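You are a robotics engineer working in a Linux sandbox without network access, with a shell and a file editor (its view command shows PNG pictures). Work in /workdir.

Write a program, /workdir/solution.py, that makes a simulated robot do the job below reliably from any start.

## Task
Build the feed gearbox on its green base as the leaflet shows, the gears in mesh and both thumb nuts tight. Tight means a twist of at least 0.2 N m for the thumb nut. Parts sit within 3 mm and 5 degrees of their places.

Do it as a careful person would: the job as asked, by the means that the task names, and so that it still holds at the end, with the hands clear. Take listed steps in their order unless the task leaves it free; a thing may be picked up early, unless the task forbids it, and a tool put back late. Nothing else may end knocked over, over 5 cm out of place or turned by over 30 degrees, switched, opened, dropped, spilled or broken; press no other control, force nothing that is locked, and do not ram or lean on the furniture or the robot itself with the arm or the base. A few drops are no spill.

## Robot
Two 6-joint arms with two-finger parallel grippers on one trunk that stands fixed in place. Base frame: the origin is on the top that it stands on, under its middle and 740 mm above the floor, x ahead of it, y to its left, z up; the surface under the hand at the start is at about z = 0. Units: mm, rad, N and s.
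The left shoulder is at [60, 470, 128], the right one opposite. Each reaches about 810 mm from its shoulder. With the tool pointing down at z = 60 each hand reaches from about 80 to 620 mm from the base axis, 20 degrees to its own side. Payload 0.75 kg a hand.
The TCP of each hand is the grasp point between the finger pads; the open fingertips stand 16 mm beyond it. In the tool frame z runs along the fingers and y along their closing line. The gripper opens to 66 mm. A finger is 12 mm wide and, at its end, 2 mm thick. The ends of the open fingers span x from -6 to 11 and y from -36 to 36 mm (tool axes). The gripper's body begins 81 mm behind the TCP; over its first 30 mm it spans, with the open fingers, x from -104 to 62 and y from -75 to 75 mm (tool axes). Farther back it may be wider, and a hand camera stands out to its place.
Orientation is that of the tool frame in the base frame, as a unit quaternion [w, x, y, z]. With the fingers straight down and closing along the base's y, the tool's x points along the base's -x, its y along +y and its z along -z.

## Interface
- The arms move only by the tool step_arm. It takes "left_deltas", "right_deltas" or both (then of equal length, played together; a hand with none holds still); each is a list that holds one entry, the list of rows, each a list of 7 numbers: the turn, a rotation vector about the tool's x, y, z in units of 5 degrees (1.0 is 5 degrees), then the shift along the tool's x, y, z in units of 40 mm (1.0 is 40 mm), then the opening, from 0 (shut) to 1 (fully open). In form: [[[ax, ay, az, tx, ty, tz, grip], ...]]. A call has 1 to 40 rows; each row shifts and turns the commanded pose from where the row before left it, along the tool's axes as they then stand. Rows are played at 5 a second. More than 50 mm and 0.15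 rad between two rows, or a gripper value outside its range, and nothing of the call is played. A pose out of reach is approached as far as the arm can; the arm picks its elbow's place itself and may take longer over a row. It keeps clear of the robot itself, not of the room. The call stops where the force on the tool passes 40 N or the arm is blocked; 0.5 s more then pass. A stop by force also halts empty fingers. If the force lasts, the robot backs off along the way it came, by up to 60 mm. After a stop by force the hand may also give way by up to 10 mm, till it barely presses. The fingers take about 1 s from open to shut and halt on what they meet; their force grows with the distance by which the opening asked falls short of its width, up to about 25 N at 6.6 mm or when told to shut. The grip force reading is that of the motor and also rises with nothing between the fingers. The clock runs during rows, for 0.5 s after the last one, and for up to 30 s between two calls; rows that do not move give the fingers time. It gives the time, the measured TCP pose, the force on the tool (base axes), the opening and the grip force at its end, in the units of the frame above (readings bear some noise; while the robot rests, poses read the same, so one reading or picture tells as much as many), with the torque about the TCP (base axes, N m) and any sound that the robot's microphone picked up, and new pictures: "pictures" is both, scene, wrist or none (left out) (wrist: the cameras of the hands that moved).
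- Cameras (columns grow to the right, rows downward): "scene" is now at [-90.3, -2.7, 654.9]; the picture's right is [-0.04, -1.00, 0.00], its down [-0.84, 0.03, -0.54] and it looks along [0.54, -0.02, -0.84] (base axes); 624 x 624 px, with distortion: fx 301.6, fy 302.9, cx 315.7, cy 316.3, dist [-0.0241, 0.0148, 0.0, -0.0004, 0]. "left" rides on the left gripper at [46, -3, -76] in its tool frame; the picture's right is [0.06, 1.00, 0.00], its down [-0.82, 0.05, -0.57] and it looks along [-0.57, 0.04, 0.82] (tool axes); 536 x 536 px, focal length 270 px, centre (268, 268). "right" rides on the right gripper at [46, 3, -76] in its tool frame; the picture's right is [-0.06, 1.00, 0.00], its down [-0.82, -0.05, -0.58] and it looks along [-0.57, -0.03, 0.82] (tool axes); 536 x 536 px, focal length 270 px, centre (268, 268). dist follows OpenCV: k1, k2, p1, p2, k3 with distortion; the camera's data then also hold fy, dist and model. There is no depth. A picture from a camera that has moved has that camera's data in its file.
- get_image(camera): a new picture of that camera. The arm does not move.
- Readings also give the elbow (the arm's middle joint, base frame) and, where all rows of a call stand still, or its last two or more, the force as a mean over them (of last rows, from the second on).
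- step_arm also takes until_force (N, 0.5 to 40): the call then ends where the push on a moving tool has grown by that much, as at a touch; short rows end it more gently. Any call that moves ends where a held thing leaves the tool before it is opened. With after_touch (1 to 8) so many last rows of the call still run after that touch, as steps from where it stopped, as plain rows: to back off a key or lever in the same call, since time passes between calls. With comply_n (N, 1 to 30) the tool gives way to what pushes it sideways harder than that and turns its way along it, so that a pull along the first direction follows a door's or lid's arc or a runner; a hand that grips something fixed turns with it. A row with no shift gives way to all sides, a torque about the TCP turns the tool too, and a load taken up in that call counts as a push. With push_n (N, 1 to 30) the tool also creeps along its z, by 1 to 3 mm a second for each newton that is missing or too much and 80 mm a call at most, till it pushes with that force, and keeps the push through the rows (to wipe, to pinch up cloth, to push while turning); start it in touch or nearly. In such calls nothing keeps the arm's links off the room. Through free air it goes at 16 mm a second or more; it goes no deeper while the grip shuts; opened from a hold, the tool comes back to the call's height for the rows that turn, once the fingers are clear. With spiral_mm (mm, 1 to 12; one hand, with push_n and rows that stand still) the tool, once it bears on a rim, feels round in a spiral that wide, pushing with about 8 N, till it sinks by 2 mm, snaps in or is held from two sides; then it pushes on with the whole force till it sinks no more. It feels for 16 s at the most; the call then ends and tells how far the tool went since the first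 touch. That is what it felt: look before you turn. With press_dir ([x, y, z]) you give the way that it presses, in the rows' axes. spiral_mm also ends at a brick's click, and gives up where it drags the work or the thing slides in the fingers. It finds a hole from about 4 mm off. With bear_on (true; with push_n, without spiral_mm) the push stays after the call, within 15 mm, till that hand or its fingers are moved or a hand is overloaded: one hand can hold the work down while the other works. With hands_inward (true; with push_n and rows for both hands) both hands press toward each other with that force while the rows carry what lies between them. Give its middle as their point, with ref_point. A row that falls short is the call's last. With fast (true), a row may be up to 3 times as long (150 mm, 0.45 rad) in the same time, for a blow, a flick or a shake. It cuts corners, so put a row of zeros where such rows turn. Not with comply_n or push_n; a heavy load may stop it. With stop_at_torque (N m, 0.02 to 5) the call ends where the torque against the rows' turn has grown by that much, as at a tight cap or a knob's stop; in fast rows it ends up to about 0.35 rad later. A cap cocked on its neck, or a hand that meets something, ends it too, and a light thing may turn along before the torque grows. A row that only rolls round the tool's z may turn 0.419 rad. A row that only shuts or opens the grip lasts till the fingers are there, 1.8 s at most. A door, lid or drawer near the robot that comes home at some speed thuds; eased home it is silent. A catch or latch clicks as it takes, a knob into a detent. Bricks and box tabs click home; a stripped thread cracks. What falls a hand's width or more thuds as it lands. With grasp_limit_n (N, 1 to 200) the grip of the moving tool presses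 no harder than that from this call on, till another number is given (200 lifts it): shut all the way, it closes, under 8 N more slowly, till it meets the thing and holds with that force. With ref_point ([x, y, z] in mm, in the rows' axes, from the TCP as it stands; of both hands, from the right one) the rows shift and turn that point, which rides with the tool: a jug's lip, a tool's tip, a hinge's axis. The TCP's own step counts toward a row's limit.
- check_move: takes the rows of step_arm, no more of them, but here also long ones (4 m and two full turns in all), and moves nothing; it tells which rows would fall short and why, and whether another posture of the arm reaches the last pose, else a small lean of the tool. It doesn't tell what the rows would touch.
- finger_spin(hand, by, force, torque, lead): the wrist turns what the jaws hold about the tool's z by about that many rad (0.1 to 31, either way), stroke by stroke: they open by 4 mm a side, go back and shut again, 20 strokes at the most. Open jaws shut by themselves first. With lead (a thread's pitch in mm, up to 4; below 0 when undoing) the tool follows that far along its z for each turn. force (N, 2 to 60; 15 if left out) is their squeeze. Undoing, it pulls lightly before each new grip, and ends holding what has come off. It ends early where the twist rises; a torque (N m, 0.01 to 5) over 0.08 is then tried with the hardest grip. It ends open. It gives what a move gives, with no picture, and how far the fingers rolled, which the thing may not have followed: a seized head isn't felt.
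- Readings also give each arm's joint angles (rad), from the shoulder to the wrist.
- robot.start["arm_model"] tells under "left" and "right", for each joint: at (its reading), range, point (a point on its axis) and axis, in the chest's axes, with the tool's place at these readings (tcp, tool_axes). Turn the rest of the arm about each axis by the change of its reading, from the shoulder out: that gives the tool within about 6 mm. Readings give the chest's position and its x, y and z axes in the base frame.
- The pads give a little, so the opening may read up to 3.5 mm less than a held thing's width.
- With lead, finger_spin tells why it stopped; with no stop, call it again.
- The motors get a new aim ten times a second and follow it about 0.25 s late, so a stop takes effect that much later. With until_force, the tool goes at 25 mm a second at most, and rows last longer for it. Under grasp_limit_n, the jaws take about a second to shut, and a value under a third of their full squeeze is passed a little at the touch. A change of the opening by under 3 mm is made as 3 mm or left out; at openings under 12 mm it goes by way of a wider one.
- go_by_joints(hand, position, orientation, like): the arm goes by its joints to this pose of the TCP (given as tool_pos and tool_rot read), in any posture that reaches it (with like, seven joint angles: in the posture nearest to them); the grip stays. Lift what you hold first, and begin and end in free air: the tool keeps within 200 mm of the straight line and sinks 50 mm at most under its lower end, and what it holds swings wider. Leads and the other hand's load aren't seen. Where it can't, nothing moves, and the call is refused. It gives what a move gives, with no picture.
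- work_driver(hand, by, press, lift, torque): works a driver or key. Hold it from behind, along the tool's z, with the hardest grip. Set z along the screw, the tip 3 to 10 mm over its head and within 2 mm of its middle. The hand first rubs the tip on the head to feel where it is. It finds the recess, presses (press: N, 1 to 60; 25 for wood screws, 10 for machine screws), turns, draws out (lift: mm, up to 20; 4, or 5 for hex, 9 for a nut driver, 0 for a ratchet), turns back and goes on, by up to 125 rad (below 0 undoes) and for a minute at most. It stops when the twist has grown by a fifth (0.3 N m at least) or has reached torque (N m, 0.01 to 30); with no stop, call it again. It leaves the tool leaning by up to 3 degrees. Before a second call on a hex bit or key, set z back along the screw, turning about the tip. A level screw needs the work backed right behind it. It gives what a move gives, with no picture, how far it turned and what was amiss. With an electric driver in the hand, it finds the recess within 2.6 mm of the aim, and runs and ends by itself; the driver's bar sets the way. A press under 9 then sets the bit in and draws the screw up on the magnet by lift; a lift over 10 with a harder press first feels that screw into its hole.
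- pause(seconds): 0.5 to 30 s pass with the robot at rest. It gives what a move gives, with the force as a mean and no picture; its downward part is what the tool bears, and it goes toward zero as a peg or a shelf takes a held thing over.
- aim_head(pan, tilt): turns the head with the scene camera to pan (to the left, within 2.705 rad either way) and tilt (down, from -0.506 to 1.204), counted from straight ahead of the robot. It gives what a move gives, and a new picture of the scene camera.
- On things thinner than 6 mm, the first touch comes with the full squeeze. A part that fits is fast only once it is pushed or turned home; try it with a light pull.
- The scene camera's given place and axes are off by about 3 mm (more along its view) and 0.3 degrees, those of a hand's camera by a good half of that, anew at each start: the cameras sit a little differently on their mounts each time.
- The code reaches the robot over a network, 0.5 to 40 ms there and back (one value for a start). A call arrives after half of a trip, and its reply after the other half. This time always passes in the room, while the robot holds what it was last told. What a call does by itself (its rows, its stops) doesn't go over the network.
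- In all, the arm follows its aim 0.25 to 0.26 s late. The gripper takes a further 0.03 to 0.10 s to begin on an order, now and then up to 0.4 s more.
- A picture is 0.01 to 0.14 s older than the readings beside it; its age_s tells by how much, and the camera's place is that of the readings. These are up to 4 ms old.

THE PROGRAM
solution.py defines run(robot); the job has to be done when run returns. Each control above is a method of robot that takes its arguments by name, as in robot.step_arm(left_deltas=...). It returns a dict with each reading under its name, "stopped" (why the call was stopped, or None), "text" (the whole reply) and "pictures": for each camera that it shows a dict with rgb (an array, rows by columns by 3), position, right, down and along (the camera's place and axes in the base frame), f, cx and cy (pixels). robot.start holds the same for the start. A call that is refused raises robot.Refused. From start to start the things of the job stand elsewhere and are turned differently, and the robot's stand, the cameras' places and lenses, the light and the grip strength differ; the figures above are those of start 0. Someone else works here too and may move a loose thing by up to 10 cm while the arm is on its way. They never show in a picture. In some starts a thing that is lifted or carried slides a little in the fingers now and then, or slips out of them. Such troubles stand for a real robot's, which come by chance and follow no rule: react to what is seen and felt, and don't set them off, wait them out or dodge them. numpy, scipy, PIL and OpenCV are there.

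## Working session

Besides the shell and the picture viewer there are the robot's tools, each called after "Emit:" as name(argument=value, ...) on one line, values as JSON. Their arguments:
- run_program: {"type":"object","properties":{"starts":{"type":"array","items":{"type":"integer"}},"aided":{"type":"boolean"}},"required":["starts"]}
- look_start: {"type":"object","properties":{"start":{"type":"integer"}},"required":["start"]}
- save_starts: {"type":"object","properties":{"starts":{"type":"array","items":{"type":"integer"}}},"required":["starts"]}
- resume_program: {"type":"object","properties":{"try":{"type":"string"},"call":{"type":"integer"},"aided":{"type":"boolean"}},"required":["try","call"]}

Start 0 reads:
clock: 0.0
left_tool_pos: [375.4, 182.6, 214.0]
left_tool_rot: [-0.008, 0.003, 1.0, 0.007]
left_wrist_force: [0.1, 0.2, 0.0]
left_wrist_torque: [-0.01, 0.02, 0.01]
left_finger_gap: 66.0
left_grip_force: 0.1
left_joint angles: [0.738, 0.248, 0.0, 1.292, 0.0, 1.625, 0.733]
left_elbow: [157.0, 382.0, 404.0]
right_tool_pos: [330.5, -120.4, 213.5]
right_tool_rot: [-0.008, -0.004, 1.0, -0.009]
right_wrist_force: [0.6, -0.6, -0.8]
right_wrist_torque: [-0.02, -0.01, 0.02]
right_finger_gap: 66.0
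right_grip_force: 0.1
right_joint angles: [0.911, 0.305, 0.0, 1.208, 0.002, 1.651, 0.904]
right_elbow: [150.0, -353.9, 395.9]
chest position: [0.0, -0.0, 128.0]
chest axes: [[1.0, -0.0002, 0.0], [0.0002, 1.0, 0.0], [0.0, 0.0, 1.0]]
head pan, tilt: [-0.038, 0.998]
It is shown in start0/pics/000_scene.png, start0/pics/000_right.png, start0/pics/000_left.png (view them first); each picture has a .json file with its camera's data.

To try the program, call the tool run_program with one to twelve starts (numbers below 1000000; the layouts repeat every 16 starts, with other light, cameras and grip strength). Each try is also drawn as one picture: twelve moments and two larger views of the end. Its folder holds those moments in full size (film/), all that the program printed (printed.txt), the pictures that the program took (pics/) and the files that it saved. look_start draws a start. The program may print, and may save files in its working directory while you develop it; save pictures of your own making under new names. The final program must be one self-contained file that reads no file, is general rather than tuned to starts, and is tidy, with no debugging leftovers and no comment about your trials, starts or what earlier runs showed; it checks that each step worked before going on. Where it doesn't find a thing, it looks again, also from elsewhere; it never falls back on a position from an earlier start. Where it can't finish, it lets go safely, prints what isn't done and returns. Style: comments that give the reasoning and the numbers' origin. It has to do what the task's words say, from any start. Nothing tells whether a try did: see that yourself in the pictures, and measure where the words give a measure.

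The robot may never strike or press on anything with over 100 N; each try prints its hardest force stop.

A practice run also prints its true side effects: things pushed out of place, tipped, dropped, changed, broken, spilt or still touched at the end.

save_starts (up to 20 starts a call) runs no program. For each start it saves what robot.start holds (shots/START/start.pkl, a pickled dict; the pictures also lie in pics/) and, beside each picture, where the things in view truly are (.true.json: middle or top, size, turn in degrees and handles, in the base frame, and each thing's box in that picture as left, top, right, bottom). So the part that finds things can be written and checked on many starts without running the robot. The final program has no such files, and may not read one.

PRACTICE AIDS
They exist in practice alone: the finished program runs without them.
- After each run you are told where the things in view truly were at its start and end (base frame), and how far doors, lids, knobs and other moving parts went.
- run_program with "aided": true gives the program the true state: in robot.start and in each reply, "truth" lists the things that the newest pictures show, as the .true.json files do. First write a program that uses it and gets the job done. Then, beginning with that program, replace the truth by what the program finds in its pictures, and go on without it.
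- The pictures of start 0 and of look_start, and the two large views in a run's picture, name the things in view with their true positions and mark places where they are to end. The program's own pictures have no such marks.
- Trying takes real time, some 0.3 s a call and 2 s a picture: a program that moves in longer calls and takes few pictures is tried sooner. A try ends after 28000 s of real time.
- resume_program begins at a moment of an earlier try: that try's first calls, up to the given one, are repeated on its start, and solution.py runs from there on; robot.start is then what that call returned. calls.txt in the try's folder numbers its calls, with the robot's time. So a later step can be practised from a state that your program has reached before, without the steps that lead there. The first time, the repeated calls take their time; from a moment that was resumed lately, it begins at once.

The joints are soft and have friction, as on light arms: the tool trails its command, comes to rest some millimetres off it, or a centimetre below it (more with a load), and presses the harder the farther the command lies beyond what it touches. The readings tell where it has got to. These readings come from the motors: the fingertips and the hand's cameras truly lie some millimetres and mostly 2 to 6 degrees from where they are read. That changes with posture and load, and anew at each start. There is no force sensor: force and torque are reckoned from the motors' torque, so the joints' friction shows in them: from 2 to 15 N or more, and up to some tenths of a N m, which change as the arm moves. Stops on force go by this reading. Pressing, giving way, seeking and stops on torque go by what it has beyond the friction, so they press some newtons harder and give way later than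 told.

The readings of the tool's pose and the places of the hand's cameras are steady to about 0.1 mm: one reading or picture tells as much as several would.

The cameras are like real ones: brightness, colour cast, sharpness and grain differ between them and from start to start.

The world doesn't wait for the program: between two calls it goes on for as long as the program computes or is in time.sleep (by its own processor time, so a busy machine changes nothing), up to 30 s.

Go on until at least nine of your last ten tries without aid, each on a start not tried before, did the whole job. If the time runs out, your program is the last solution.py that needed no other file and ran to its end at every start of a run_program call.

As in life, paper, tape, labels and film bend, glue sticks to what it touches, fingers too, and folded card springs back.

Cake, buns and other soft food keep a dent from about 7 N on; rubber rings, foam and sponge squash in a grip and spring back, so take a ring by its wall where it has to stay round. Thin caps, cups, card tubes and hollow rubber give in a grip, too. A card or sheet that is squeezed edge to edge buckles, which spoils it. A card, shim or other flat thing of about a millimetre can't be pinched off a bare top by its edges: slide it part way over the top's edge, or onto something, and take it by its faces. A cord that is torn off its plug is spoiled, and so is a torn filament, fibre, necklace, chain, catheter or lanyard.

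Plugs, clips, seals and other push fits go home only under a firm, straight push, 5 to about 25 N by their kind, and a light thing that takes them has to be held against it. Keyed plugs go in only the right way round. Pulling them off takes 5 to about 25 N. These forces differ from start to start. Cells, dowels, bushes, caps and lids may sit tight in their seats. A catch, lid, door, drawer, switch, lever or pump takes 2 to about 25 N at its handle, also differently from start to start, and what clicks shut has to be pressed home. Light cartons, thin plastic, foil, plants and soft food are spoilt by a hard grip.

```bash
cd /workdir; ls -laR . | head -50; for f in start0/pics/*.json; do echo $f; cat $f; echo; done; nproc; python3 -c "import cv2, scipy, numpy; print(cv2.__version__, scipy.__version__, numpy.__version__)"
```

```text
.:
total 16
drwxr-xr-x  4 agent agent 4096 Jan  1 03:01 .
drwxr-xr-x 22 root  root  4096 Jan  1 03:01 ..
drwxr-xr-x  2 agent agent 4096 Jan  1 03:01 pics
drwxr-xr-x  3 agent agent 4096 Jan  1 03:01 start0

./pics:
total 8
drwxr-xr-x 2 agent agent 4096 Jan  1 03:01 .
drwxr-xr-x 4 agent agent 4096 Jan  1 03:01 ..

./start0:
total 12
drwxr-xr-x 3 agent agent 4096 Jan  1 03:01 .
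drwxr-xr-x 4 agent agent 4096 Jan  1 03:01 ..
drwxr-xr-x 2 agent agent 4096 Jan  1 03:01 pics

./start0/pics:
total 1384
drwxr-xr-x 2 agent agent   4096 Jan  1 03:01 .
drwxr-xr-x 3 agent agent   4096 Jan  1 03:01 ..
-rw-r--r-- 1 agent agent    195 Jan  1  1970 000_left.json
-rw-r--r-- 1 agent agent 443713 Jan  1  1970 000_left.png
-rw-r--r-- 1 agent agent    197 Jan  1  1970 000_right.json
-rw-r--r-- 1 agent agent 431132 Jan  1  1970 000_right.png
-rw-r--r-- 1 agent agent    270 Jan  1  1970 000_scene.json
-rw-r--r-- 1 agent agent 515227 Jan  1  1970 000_scene.png
start0/pics/000_left.json
{"position": [331.0, 178.4, 290.7], "right": [-0.0547, 0.9984, 0.0159], "down": [0.8265, 0.0363, 0.5618], "along": [0.5603, 0.0439, -0.8272], "f": 270.0, "cx": 268.0, "cy": 268.0, "age_s": 0.019}
start0/pics/000_right.json
{"position": [285.5, -116.5, 290.4], "right": [0.0531, 0.9984, -0.0181], "down": [0.8261, -0.0338, 0.5625], "along": [0.561, -0.0448, -0.8266], "f": 270.0, "cx": 268.0, "cy": 268.0, "age_s": 0.033}
start0/pics/000_scene.json
{"position": [-90.3, -2.7, 654.9], "right": [-0.0392, -0.9992, 0.0], "down": [-0.8399, 0.033, -0.5418], "along": [0.5414, -0.0213, -0.8405], "f": 301.6, "cx": 315.7, "cy": 316.3, "fy": 302.9, "dist": [-0.0241, 0.0148, 0.0, -0.0004, 0], "model": "radial", "age_s": 0.049}
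2
4.12.0 1.16.1 2.3.5
```

View /workdir/start0/pics/000_scene.png

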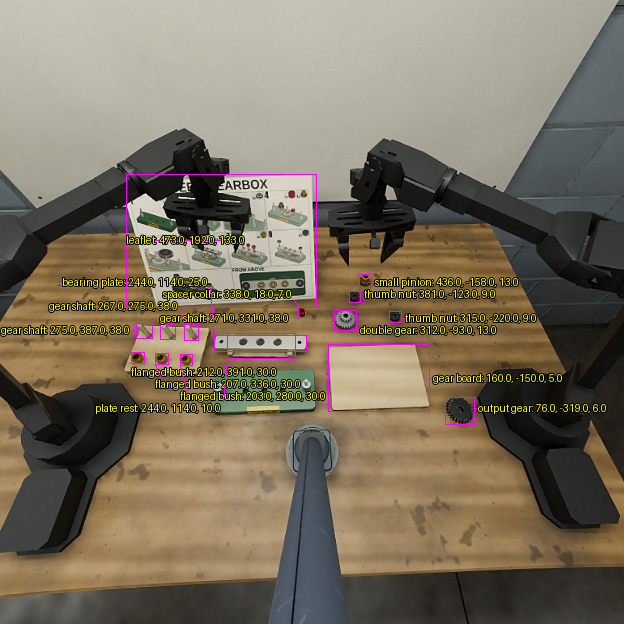

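View /workdir/start0/pics/000_right.png

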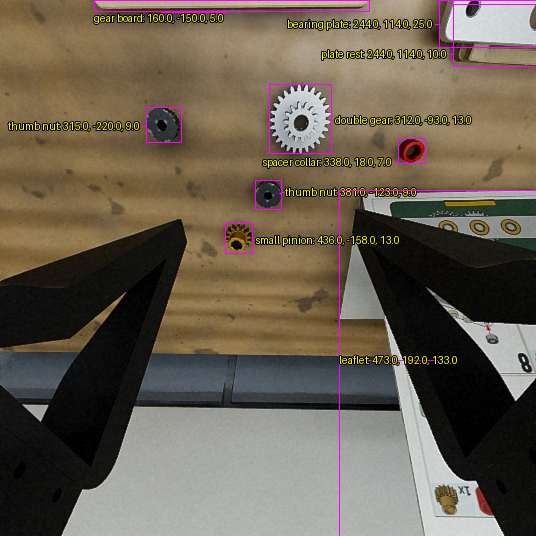

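View /workdir/start0/pics/000_left.png

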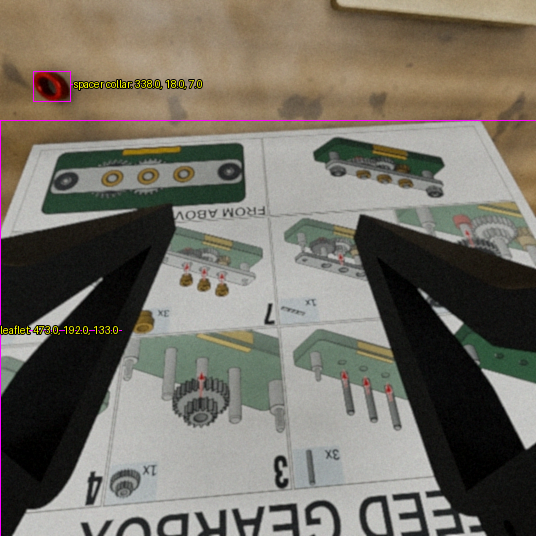

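Emit:
save_starts(starts=[0,1,2,3,4,5,6,7,8,9,10,11,12,13,14,15])

```text
shots/0: start.pkl, pics/000_scene.true.json, pics/000_right.true.json, pics/000_left.true.json
shots/1: start.pkl, pics/000_scene.true.json, pics/000_right.true.json, pics/000_left.true.json
shots/2: start.pkl, pics/000_scene.true.json, pics/000_right.true.json, pics/000_left.true.json
shots/3: start.pkl, pics/000_scene.true.json, pics/000_right.true.json, pics/000_left.true.json
shots/4: start.pkl, pics/000_scene.true.json, pics/000_right.true.json, pics/000_left.true.json
shots/5: start.pkl, pics/000_scene.true.json, pics/000_right.true.json, pics/000_left.true.json
shots/6: start.pkl, pics/000_scene.true.json, pics/000_right.true.json, pics/000_left.true.json
shots/7: start.pkl, pics/000_scene.true.json, pics/000_right.true.json, pics/000_left.true.json
shots/8: start.pkl, pics/000_scene.true.json, pics/000_right.true.json, pics/000_left.true.json
shots/9: start.pkl, pics/000_scene.true.json, pics/000_right.true.json, pics/000_left.true.json
shots/10: start.pkl, pics/000_scene.true.json, pics/000_right.true.json, pics/000_left.true.json
shots/11: start.pkl, pics/000_scene.true.json, pics/000_right.true.json, pics/000_left.true.json
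shots/12: start.pkl, pics/000_scene.true.json, pics/000_right.true.json, pics/000_left.true.json
shots/13: start.pkl, pics/000_scene.true.json, pics/000_right.true.json, pics/000_left.true.json
shots/14: start.pkl, pics/000_scene.true.json, pics/000_right.true.json, pics/000_left.true.json
shots/15: start.pkl, pics/000_scene.true.json, pics/000_right.true.json, pics/000_left.true.json
```

```bash
cd /workdir; ls -R shots | head -40; cat shots/0/pics/*true.json | head -150
```

```text
shots:
0
1
10
11
12
13
14
15
2
3
4
5
6
7
8
9

shots/0:
pics
start.pkl

shots/0/pics:
000_left.json
000_left.png
000_left.true.json
000_right.json
000_right.png
000_right.true.json
000_scene.json
000_scene.png
000_scene.true.json

shots/1:
pics
start.pkl

shots/1/pics:
000_left.json
000_left.png
{"time_s": 0.0, "things": [{"name": "gear shaft", "centre": [275.0, 387.0, 38.0], "size": [12.0, 12.0, 68.0], "yaw": -94.0, "tilt": 0, "foot_top_z": [4.0, 72.0]}, {"name": "flanged bush", "centre": [212.0, 391.0, 30.0], "size": [23.0, 23.0, 20.0], "yaw": -94.0, "tilt": 0, "foot_top_z": [20.0, 40.0]}, {"name": "gear shaft", "centre": [271.0, 331.0, 38.0], "size": [12.0, 12.0, 68.0], "yaw": -94.0, "tilt": 0, "foot_top_z": [4.0, 72.0]}, {"name": "flanged bush", "centre": [207.0, 336.0, 30.0], "size": [23.0, 23.0, 20.0], "yaw": -94.0, "tilt": 0, "foot_top_z": [20.0, 40.0]}, {"name": "gear shaft", "centre": [267.0, 275.0, 38.0], "size": [12.0, 12.0, 68.0], "yaw": -94.0, "tilt": 0, "foot_top_z": [4.0, 72.0]}, {"name": "flanged bush", "centre": [203.0, 280.0, 30.0], "size": [23.0, 23.0, 20.0], "yaw": -94.0, "tilt": 0, "foot_top_z": [20.0, 40.0]}, {"name": "small pinion", "centre": [436.0, -158.0, 13.0], "size": [32.0, 31.0, 26.0], "yaw": 101.0, "tilt": 0, "foot_top_z": [0.0, 26.0]}, {"name": "double gear",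 "centre": [312.0, -93.0, 13.0], "size": [56.0, 56.0, 26.0], "yaw": 164.0, "tilt": 0, "foot_top_z": [0.0, 26.0]}, {"name": "spacer collar", "centre": [338.0, 18.0, 7.0], "size": [19.0, 19.0, 14.0], "yaw": -95.0, "tilt": 0, "foot_top_z": [0.0, 14.0], "box": [33, 71, 70, 101]}, {"name": "output gear", "centre": [76.0, -319.0, 6.0], "size": [56.0, 56.0, 12.0], "yaw": 130.0, "tilt": 0, "foot_top_z": [0.0, 12.0]}, {"name": "bearing plate", "centre": [244.0, 114.0, 25.0], "size": [214.0, 36.0, 10.0], "yaw": -93.0, "tilt": 0, "foot_top_z": [20.0, 30.0]}, {"name": "thumb nut", "centre": [381.0, -123.0, 9.0], "size": [27.0, 27.0, 17.0], "yaw": 14.0, "tilt": 0, "foot_top_z": [0.0, 17.0]}, {"name": "thumb nut", "centre": [315.0, -220.0, 9.0], "size": [27.0, 27.0, 17.0], "yaw": 147.0, "tilt": 0, "foot_top_z": [0.0, 17.0]}, {"name": "leaflet", "centre": [473.0, 192.0, 133.0], "size": [420.0, 193.0, 265.0], "yaw": -89.0, "tilt": 0, "foot_top_z": [0.0, 265.0], "box": [0, 120, 536, 536]}, {"name": "plate rest", "centre": [244.0, 114.0, 10.0], "size": [160.0, 56.0, 20.0], "yaw": -93.0, "tilt": 0, "foot_top_z": [0.0, 20.0]}, {"name": "gear board", "centre": [160.0, -150.0, 5.0], "size": [210.0, 150.0, 10.0], "yaw": -90.0, "tilt": 0, "foot_top_z": [0.0, 10.0]}]}{"time_s": 0.0, "things": [{"name": "gear shaft", "centre": [275.0, 387.0, 38.0], "size": [12.0, 12.0, 68.0], "yaw": -94.0, "tilt": 0, "foot_top_z": [4.0, 72.0]}, {"name": "flanged bush", "centre": [212.0, 391.0, 30.0], "size": [23.0, 23.0, 20.0], "yaw": -94.0, "tilt": 0, "foot_top_z": [20.0, 40.0]}, {"name": "gear shaft", "centre": [271.0, 331.0, 38.0], "size": [12.0, 12.0, 68.0], "yaw": -94.0, "tilt": 0, "foot_top_z": [4.0, 72.0]}, {"name": "flanged bush", "centre": [207.0, 336.0, 30.0], "size": [23.0, 23.0, 20.0], "yaw": -94.0, "tilt":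 0, "foot_top_z": [20.0, 40.0]}, {"name": "gear shaft", "centre": [267.0, 275.0, 38.0], "size": [12.0, 12.0, 68.0], "yaw": -94.0, "tilt": 0, "foot_top_z": [4.0, 72.0]}, {"name": "flanged bush", "centre": [203.0, 280.0, 30.0], "size": [23.0, 23.0, 20.0], "yaw": -94.0, "tilt": 0, "foot_top_z": [20.0, 40.0]}, {"name": "small pinion", "centre": [436.0, -158.0, 13.0], "size": [32.0, 31.0, 26.0], "yaw": 101.0, "tilt": 0, "foot_top_z": [0.0, 26.0], "box": [225, 223, 252, 253]}, {"name": "double gear", "centre": [312.0, -93.0, 13.0], "size": [56.0, 56.0, 26.0], "yaw": 164.0, "tilt": 0, "foot_top_z": [0.0, 26.0], "box": [269, 84, 331, 153]}, {"name": "spacer collar", "centre": [338.0, 18.0, 7.0], "size": [19.0, 19.0, 14.0], "yaw": -95.0, "tilt": 0, "foot_top_z": [0.0, 14.0], "box": [398, 138, 425, 163]}, {"name": "output gear", "centre": [76.0, -319.0, 6.0], "size": [56.0, 56.0, 12.0], "yaw": 130.0, "tilt": 0, "foot_top_z": [0.0, 12.0]}, {"name": "bearing plate", "centre": [244.0, 114.0, 25.0], "size": [214.0, 36.0, 10.0], "yaw": -93.0, "tilt": 0, "foot_top_z": [20.0, 30.0], "box": [439, 0, 536, 47]}, {"name": "thumb nut", "centre": [381.0, -123.0, 9.0], "size": [27.0, 27.0, 17.0], "yaw": 14.0, "tilt": 0, "foot_top_z": [0.0, 17.0], "box": [255, 180, 281, 209]}, {"name": "thumb nut", "centre": [315.0, -220.0, 9.0], "size": [27.0, 27.0, 17.0], "yaw": 147.0, "tilt": 0, "foot_top_z": [0.0, 17.0], "box": [146, 107, 181, 142]}, {"name": "leaflet", "centre": [473.0, 192.0, 133.0], "size": [420.0, 193.0, 265.0], "yaw": -89.0, "tilt": 0, "foot_top_z": [0.0, 265.0], "box": [339, 190, 536, 536]}, {"name": "plate rest", "centre": [244.0, 114.0, 10.0], "size": [160.0, 56.0, 20.0], "yaw": -93.0, "tilt": 0, "foot_top_z": [0.0, 20.0], "box": [453, 4, 536, 66]}, {"name": "gear board", "centre": [160.0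, -150.0, 5.0], "size": [210.0, 150.0, 10.0], "yaw": -90.0, "tilt": 0, "foot_top_z": [0.0, 10.0], "box": [94, 0, 369, 11]}]}{"time_s": 0.0, "things": [{"name": "gear shaft", "centre": [275.0, 387.0, 38.0], "size": [12.0, 12.0, 68.0], "yaw": -94.0, "tilt": 0, "foot_top_z": [4.0, 72.0], "box": [136, 323, 152, 338]}, {"name": "flanged bush", "centre": [212.0, 391.0, 30.0], "size": [23.0, 23.0, 20.0], "yaw": -94.0, "tilt": 0, "foot_top_z": [20.0, 40.0], "box": [131, 352, 144, 363]}, {"name": "gear shaft", "centre": [271.0, 331.0, 38.0], "size": [12.0, 12.0, 68.0], "yaw": -94.0, "tilt": 0, "foot_top_z": [4.0, 72.0], "box": [160, 324, 175, 339]}, {"name": "flanged bush", "centre": [207.0, 336.0, 30.0], "size": [23.0, 23.0, 20.0], "yaw": -94.0, "tilt": 0, "foot_top_z": [20.0, 40.0], "box": [155, 353, 168, 364]}, {"name": "gear shaft", "centre": [267.0, 275.0, 38.0], "size": [12.0, 12.0, 68.0], "yaw": -94.0, "tilt": 0, "foot_top_z": [4.0, 72.0], "box": [184, 324, 198, 340]}, {"name": "flanged bush", "centre": [203.0, 280.0, 30.0], "size": [23.0, 23.0, 20.0], "yaw": -94.0, "tilt": 0, "foot_top_z": [20.0, 40.0], "box": [180, 354, 192, 365]}, {"name": "small pinion", "centre": [436.0, -158.0, 13.0], "size": [32.0, 31.0, 26.0], "yaw": 101.0, "tilt": 0, "foot_top_z": [0.0, 26.0], "box": [359, 274, 371, 287]}, {"name": "double gear", "centre": [312.0, -93.0, 13.0], "size": [56.0, 56.0, 26.0], "yaw": 164.0, "tilt": 0, "foot_top_z": [0.0, 26.0], "box": [334, 310, 356, 330]}, {"name": "spacer collar", "centre": [338.0, 18.0, 7.0], "size": [19.0, 19.0, 14.0], "yaw": -95.0, "tilt": 0, "foot_top_z": [0.0, 14.0], "box": [298, 307, 305, 317]}, {"name": "output gear", "centre": [76.0, -319.0, 6.0], "size": [56.0, 56.0, 12.0], "yaw": 130.0, "tilt": 0, "foot_top_z": [0.0, 12.0], "box": [445, 397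, 474, 424]}, {"name": "bearing plate", "centre": [244.0, 114.0, 25.0], "size": [214.0, 36.0, 10.0], "yaw": -93.0, "tilt": 0, "foot_top_z": [20.0, 30.0], "box": [214, 335, 306, 351]}, {"name": "thumb nut", "centre": [381.0, -123.0, 9.0], "size": [27.0, 27.0, 17.0], "yaw": 14.0, "tilt": 0, "foot_top_z": [0.0, 17.0], "box": [349, 291, 360, 302]}, {"name": "thumb nut", "centre": [315.0, -220.0, 9.0], "size": [27.0, 27.0, 17.0], "yaw": 147.0, "tilt": 0, "foot_top_z": [0.0, 17.0], "box": [389, 311, 401, 322]}, {"name": "leaflet", "centre": [473.0, 192.0, 133.0], "size": [420.0, 193.0, 265.0], "yaw": -89.0, "tilt": 0, "foot_top_z": [0.0, 265.0], "box": [126, 174, 316, 307]}, {"name": "plate rest", "centre": [244.0, 114.0, 10.0], "size": [160.0, 56.0, 20.0], "yaw": -93.0, "tilt": 0, "foot_top_z": [0.0, 20.0], "box": [227, 333, 295, 358]}, {"name": "gear board", "centre": [160.0, -150.0, 5.0], "size": [210.0, 150.0, 10.0], "yaw": -90.0, "tilt": 0, "foot_top_z": [0.0, 10.0], "box": [328, 344, 429, 411]}]}
```

```bash
cd /workdir; cat > /tmp/a.py <<'E'
import json,pickle,numpy as np,cv2
ims=[]
for s in range(16):
    t=json.load(open(f'shots/{s}/pics/000_scene.true.json'))
    print(s,' | '.join(f"{x['name']} {x['centre'][0]:.0f},{x['centre'][1]:.0f},{x['centre'][2]:.0f} y{x['yaw']:.0f}" for x in t['things']))
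    im=cv2.imread(f'shots/{s}/pics/000_scene.png')
    ims.append(cv2.resize(im[150:500,60:560],None,fx=1.5,fy=1.5,interpolation=cv2.INTER_CUBIC))
for k in range(4):
    cv2.imwrite(f'/tmp/m{k}.png',np.vstack([np.hstack(ims[4*k:4*k+2]),np.hstack(ims[4*k+2:4*k+4])]))
d=pickle.load(open('shots/0/start.pkl','rb'))
for k,v in d.items():
    if k!='pictures': print(k,v)
print(d['pictures']['scene'].keys())
E
python3 /tmp/a.py
```

```text
0 gear shaft 275,387,38 y-94 | flanged bush 212,391,30 y-94 | gear shaft 271,331,38 y-94 | flanged bush 207,336,30 y-94 | gear shaft 267,275,38 y-94 | flanged bush 203,280,30 y-94 | small pinion 436,-158,13 y101 | double gear 312,-93,13 y164 | spacer collar 338,18,7 y-95 | output gear 76,-319,6 y130 | bearing plate 244,114,25 y-93 | thumb nut 381,-123,9 y14 | thumb nut 315,-220,9 y147 | leaflet 473,192,133 y-89 | plate rest 244,114,10 y-93 | gear board 160,-150,5 y-90
1 gear shaft 120,312,38 y-63 | flanged bush 64,282,30 y-63 | gear shaft 146,262,38 y-63 | flanged bush 89,232,30 y-63 | gear shaft 172,212,38 y-63 | flanged bush 115,183,30 y-63 | small pinion 315,-76,13 y118 | double gear 87,-241,13 y165 | spacer collar 201,-403,7 y-177 | output gear 384,-289,6 y33 | bearing plate 359,88,25 y-113 | thumb nut 280,-209,19 y171 | thumb nut 246,-318,19 y-70 | plate rest 359,88,10 y-113 | gear board 271,-253,5 y-92 | gearbox base 230,0,35 y-90
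2 gear shaft 354,368,38 y-125 | flanged bush 302,405,30 y-125 | gear shaft 322,323,38 y-125 | flanged bush 269,360,30 y-125 | gear shaft 289,277,38 y-125 | flanged bush 237,314,30 y-125 | small pinion 161,-291,13 y157 | double gear 219,-125,23 y91 | spacer collar 401,-142,7 y-88 | output gear 274,-350,6 y-134 | bearing plate 344,99,25 y-109 | thumb nut 293,-158,19 y174 | thumb nut 93,25,9 y27 | gear board 281,-154,5 y-94 | plate rest 344,99,10 y-109 | gearbox base 230,100,35 y-90
3 gear shaft 267,330,38 y-59 | flanged bush 212,297,30 y-59 | gear shaft 296,282,38 y-59 | flanged bush 241,249,30 y-59 | gear shaft 325,234,38 y-59 | flanged bush 270,201,30 y-59 | small pinion 140,-341,13 y128 | double gear 409,-342,13 y121 | spacer collar 288,-288,17 y-6 | output gear 111,-239,6 y67 | bearing plate 336,-12,25 y-83 | thumb nut 322,-151,19 y85 | thumb nut 420,-101,9 y-92 | gear board 256,-250,5 y-91 | plate rest 336,-12,10 y-83 | shaft board 269,266,10 y-59
4 gear shaft 320,406,38 y-70 | flanged bush 260,384,30 y-70 | gear shaft 339,353,38 y-70 | flanged bush 279,331,30 y-70 | gear shaft 358,300,38 y-70 | flanged bush 298,279,30 y-70 | small pinion 193,-246,23 y-95 | double gear 407,-164,13 y145 | spacer collar 94,-102,7 y20 | output gear 393,-307,6 y-23 | bearing plate 383,56,25 y-95 | thumb nut 274,-234,19 y122 | thumb nut 186,-169,19 y-155 | gear board 260,-150,5 y-90 | plate rest 383,56,10 y-95 | gearbox base 230,100,35 y-90
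5 gear shaft 288,329,38 y-84 | flanged bush 224,323,30 y-84 | gear shaft 293,274,38 y-84 | flanged bush 229,268,30 y-84 | gear shaft 298,218,38 y-84 | flanged bush 235,212,30 y-84 | small pinion 374,204,13 y-109 | double gear 72,-327,13 y-11 | spacer collar 330,-269,17 y139 | output gear 75,-113,6 y44 | bearing plate 377,-6,25 y-90 | thumb nut 448,-114,9 y-129 | thumb nut 418,-292,9 y136 | plate rest 377,-6,10 y-90 | gearbox base 230,0,35 y-90 | leaflet 584,-52,133 y-90
6 gear shaft 327,213,38 y-92 | flanged bush 263,216,30 y-92 | gear shaft 325,157,38 y-92 | flanged bush 261,160,30 y-92 | gear shaft 323,101,38 y-92 | flanged bush 259,104,30 y-92 | small pinion 263,-276,23 y99 | double gear 166,-271,19 y-19 | spacer collar 211,-352,17 y2 | output gear 239,-440,16 y-126 | bearing plate 343,-77,25 y-80 | thumb nut 365,-302,9 y32 | thumb nut 414,-484,9 y-98 | gear board 260,-350,5 y-90 | shaft board 293,159,10 y-92 | leaflet 513,-155,133 y-91
7 gear shaft 215,268,38 y-115 | flanged bush 157,295,30 y-115 | gear shaft 192,217,38 y-115 | flanged bush 134,244,30 y-115 | gear shaft 168,167,38 y-115 | flanged bush 110,194,30 y-115 | small pinion 423,-116,13 y-101 | double gear 209,-323,23 y-138 | spacer collar 230,-240,17 y82 | output gear 388,-293,6 y-1 | bearing plate 346,8,25 y-100 | thumb nut 379,-204,9 y-6 | thumb nut 370,-353,9 y-105 | plate rest 346,8,10 y-100 | gearbox base 230,0,35 y-90 | gear board 260,-250,5 y-90
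8 gear shaft 160,317,38 y-78 | flanged bush 97,304,30 y-78 | gear shaft 172,263,38 y-78 | flanged bush 109,249,30 y-78 | gear shaft 184,208,38 y-78 | flanged bush 121,194,30 y-78 | small pinion 26,-252,13 y-87 | double gear 107,-42,13 y5 | spacer collar 286,-149,17 y-118 | output gear 396,-212,6 y-129 | bearing plate 355,65,25 y-96 | thumb nut 372,-128,9 y41 | thumb nut 388,-289,9 y99 | plate rest 355,65,10 y-96 | gearbox base 230,0,35 y-90 | gear board 238,-252,5 y-91
9 gear shaft 173,337,38 y-91 | flanged bush 109,338,30 y-91 | gear shaft 172,281,38 y-91 | flanged bush 108,282,30 y-91 | gear shaft 171,225,38 y-91 | flanged bush 107,226,30 y-91 | small pinion 391,-90,13 y-51 | double gear 187,-130,22 y139 | spacer collar 436,-231,7 y-123 | output gear 107,-261,6 y-5 | bearing plate 359,68,25 y-69 | thumb nut 168,-276,9 y13 | thumb nut 403,-154,9 y-46 | plate rest 359,68,10 y-69 | gear board 269,-198,5 y-90 | leaflet 596,87,133 y-77
10 gear shaft 350,284,38 y-77 | flanged bush 288,269,30 y-77 | gear shaft 363,229,38 y-77 | flanged bush 301,215,30 y-77 | gear shaft 376,175,38 y-77 | flanged bush 313,160,30 y-77 | small pinion 91,-264,13 y85 | double gear 82,-169,13 y78 | spacer collar 96,-44,7 y18 | output gear 174,-341,13 y134 | bearing plate 375,-2,25 y-101 | thumb nut 420,-249,9 y145 | thumb nut 460,-387,9 y-153 | plate rest 375,-2,10 y-101 | gearbox base 230,0,35 y-90 | shaft board 332,222,10 y-77
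11 gear shaft 280,317,38 y-103 | flanged bush 217,332,30 y-103 | gear shaft 267,263,38 y-103 | flanged bush 205,277,30 y-103 | gear shaft 254,208,38 y-103 | flanged bush 192,223,30 y-103 | small pinion 377,-232,13 y33 | double gear 51,-224,13 y-12 | spacer collar 35,-154,7 y130 | output gear 250,-275,16 y-99 | bearing plate 346,-6,25 y-83 | thumb nut 427,-317,9 y115 | thumb nut 247,-414,9 y48 | gear board 260,-250,5 y-90 | gearbox base 230,0,35 y-90 | plate rest 346,-6,10 y-83
12 gear shaft 271,335,38 y-67 | flanged bush 212,310,30 y-67 | gear shaft 293,284,38 y-67 | flanged bush 234,259,30 y-67 | gear shaft 315,232,38 y-67 | flanged bush 256,207,30 y-67 | small pinion 384,-117,13 y-108 | double gear 265,-391,19 y25 | spacer collar 279,-271,17 y84 | output gear 83,-306,6 y106 | bearing plate 355,38,25 y-116 | thumb nut 439,-257,9 y140 | thumb nut 283,-193,19 y-51 | plate rest 355,38,10 y-116 | gear board 316,-278,5 y-103 | gearbox base 230,0,35 y-90
13 gear shaft 304,386,38 y-89 | flanged bush 240,385,30 y-89 | gear shaft 305,330,38 y-89 | flanged bush 241,329,30 y-89 | gear shaft 306,274,38 y-89 | flanged bush 242,273,30 y-89 | small pinion 401,-69,13 y-35 | double gear 406,-211,13 y-22 | spacer collar 25,-230,7 y92 | output gear 120,-113,6 y-58 | bearing plate 379,109,25 y-79 | thumb nut 266,-237,19 y-62 | thumb nut 137,-317,9 y114 | gear board 270,-133,5 y-92 | plate rest 379,109,10 y-79 | gearbox base 230,100,35 y-90
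14 gear shaft 202,223,38 y-94 | flanged bush 138,226,30 y-94 | gear shaft 198,167,38 y-94 | flanged bush 134,171,30 y-94 | gear shaft 195,111,38 y-94 | flanged bush 131,115,30 y-94 | small pinion 473,-302,13 y-167 | double gear 315,-353,23 y49 | spacer collar 375,-266,7 y-129 | output gear 10,-169,6 y-125 | bearing plate 352,-63,25 y-112 | thumb nut 193,-474,9 y73 | thumb nut 387,-326,9 y178 | plate rest 352,-63,10 y-112 | leaflet 573,-12,133 y-103 | gear board 260,-350,5 y-90
15 gear shaft 322,316,38 y-121 | flanged bush 267,349,30 y-121 | gear shaft 293,268,38 y-121 | flanged bush 238,301,30 y-121 | gear shaft 264,220,38 y-121 | flanged bush 209,253,30 y-121 | small pinion 367,73,13 y-164 | double gear 322,-144,13 y-171 | spacer collar 236,-395,7 y-151 | output gear 276,-258,6 y160 | bearing plate 285,41,25 y-91 | thumb nut 179,-195,19 y95 | thumb nut 109,-140,19 y-8 | leaflet 527,29,133 y-86 | plate rest 285,41,10 y-91 | gearbox base 180,50,35 y-90
stopped None
text clock: 0.0
left_tool_pos: [375.4, 182.6, 214.0]
left_tool_rot: [-0.008, 0.003, 1.0, 0.007]
left_wrist_force: [0.1, 0.2, 0.0]
left_wrist_torque: [-0.01, 0.02, 0.01]
left_finger_gap: 66.0
left_grip_force: 0.1
left_joint angles: [0.738, 0.248, 0.0, 1.292, 0.0, 1.625, 0.733]
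left_elbow: [157.0, 382.0, 404.0]
right_tool_pos: [330.5, -120.4, 213.5]
right_tool_rot: [-0.008, -0.004, 1.0, -0.009]
right_wrist_force: [0.6, -0.6, -0.8]
right_wrist_torque: [-0.02, -0.01, 0.02]
right_finger_gap: 66.0
right_grip_force: 0.1
right_joint angles: [0.911, 0.305, 0.0, 1.208, 0.002, 1.651, 0.904]
right_elbow: [150.0, -353.9, 395.9]
chest position: [0.0, -0.0, 128.0]
chest axes: [[1.0, -0.0002, 0.0], [0.0002, 1.0, 0.0], [0.0, 0.0, 1.0]]
head pan, tilt: [-0.038, 0.998]
clock 0.0
left_tool_pos [375.4, 182.6, 214.0]
left_tool_rot [-0.008, 0.003, 1.0, 0.007]
left_wrist_force [0.1, 0.2, 0.0]
left_wrist_torque [-0.01, 0.02, 0.01]
left_finger_gap 66.0
left_grip_force 0.1
left_joint angles [0.738, 0.248, 0.0, 1.292, 0.0, 1.625, 0.733]
left_elbow [157.0, 382.0, 404.0]
right_tool_pos [330.5, -120.4, 213.5]
right_tool_rot [-0.008, -0.004, 1.0, -0.009]
right_wrist_force [0.6, -0.6, -0.8]
right_wrist_torque [-0.02, -0.01, 0.02]
right_finger_gap 66.0
right_grip_force 0.1
right_joint angles [0.911, 0.305, 0.0, 1.208, 0.002, 1.651, 0.904]
right_elbow [150.0, -353.9, 395.9]
chest position [0.0, -0.0, 128.0]
chest axes [[1.0, -0.0002, 0.0], [0.0002, 1.0, 0.0], [0.0, 0.0, 1.0]]
head pan, tilt [-0.038, 0.998]
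arm_model {'left': {'at': [0.7388, 0.24801, 0.0, 1.29119, 0.00052, 1.62455, 0.73321], 'range': [[-3.05433, 3.05433], [-1.81514, 1.22173], [0.0, 0.0], [0.03491, 3.10669], [-3.05433, 3.05433], [-1.8326, 2.19911], [-3.05433, 3.05433]], 'point': [[60.0, 470.0, -48.0], [60.0, 470.0, 0.0], [60.0, 470.0, 0.0], [157.1, 381.5, 276.2], [304.9, 246.9, 282.6], [378.8, 179.6, 285.7], [377.0, 181.1, 181.0]], 'axis': [[0.0, 0.0, -1.0], [0.6734, 0.7393, 0.0], [0.0, 0.0, 0.0], [0.6734, 0.7393, 0.0], [-0.7389, 0.6731, -0.0316], [0.6734, 0.7393, -0.0005], [0.0168, -0.0146, 0.9998]], 'slides': [False, False, False, False, False, False, False], 'tcp': [375.5, 182.5, 86.0], 'tool_axes': [[-0.9999, 0.0047, 0.016], [0.0049, 0.9999, 0.0145], [-0.016, 0.0146, -0.9998]]}, 'right': {'at': [0.91159, 0.30578, 0.0, 1.20777, 0.00192, 1.65178, 0.90408], 'range': [[-3.05433, 3.05433], [-1.81514, 1.22173], [0.0, 0.0], [0.03491, 3.10669], [-3.05433, 3.05433], [-1.8326, 2.19911], [-3.05433, 3.05433]], 'point': [[60.0, -470.0, -48.0], [60.0, -470.0, 0.0], [60.0, -470.0, 0.0], [150.1, -353.7, 268.2], [272.4, -195.9, 279.6], [333.6, -117.0, 285.3], [331.9, -118.8, 180.6]], 'axis': [[0.0, 0.0, 1.0], [-0.7905, 0.6125, 0.0], [0.0, 0.0, 0.0], [-0.7905, 0.6125, 0.0], [0.6115, 0.7892, 0.0572], [-0.7905, 0.6124, 0.0019], [-0.0161, -0.0176, -0.9997]], 'slides': [False, False, False, False, False, False, False], 'tcp': [330.4, -120.5, 85.6], 'tool_axes': [[-0.9999, -0.0067, 0.0154], [-0.007, 0.9998, -0.0175], [-0.0153, -0.0176, -0.9997]]}}
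dict_keys(['position', 'right', 'down', 'along', 'f', 'cx', 'cy', 'fy', 'dist', 'model', 'age_s', 'rgb'])
```

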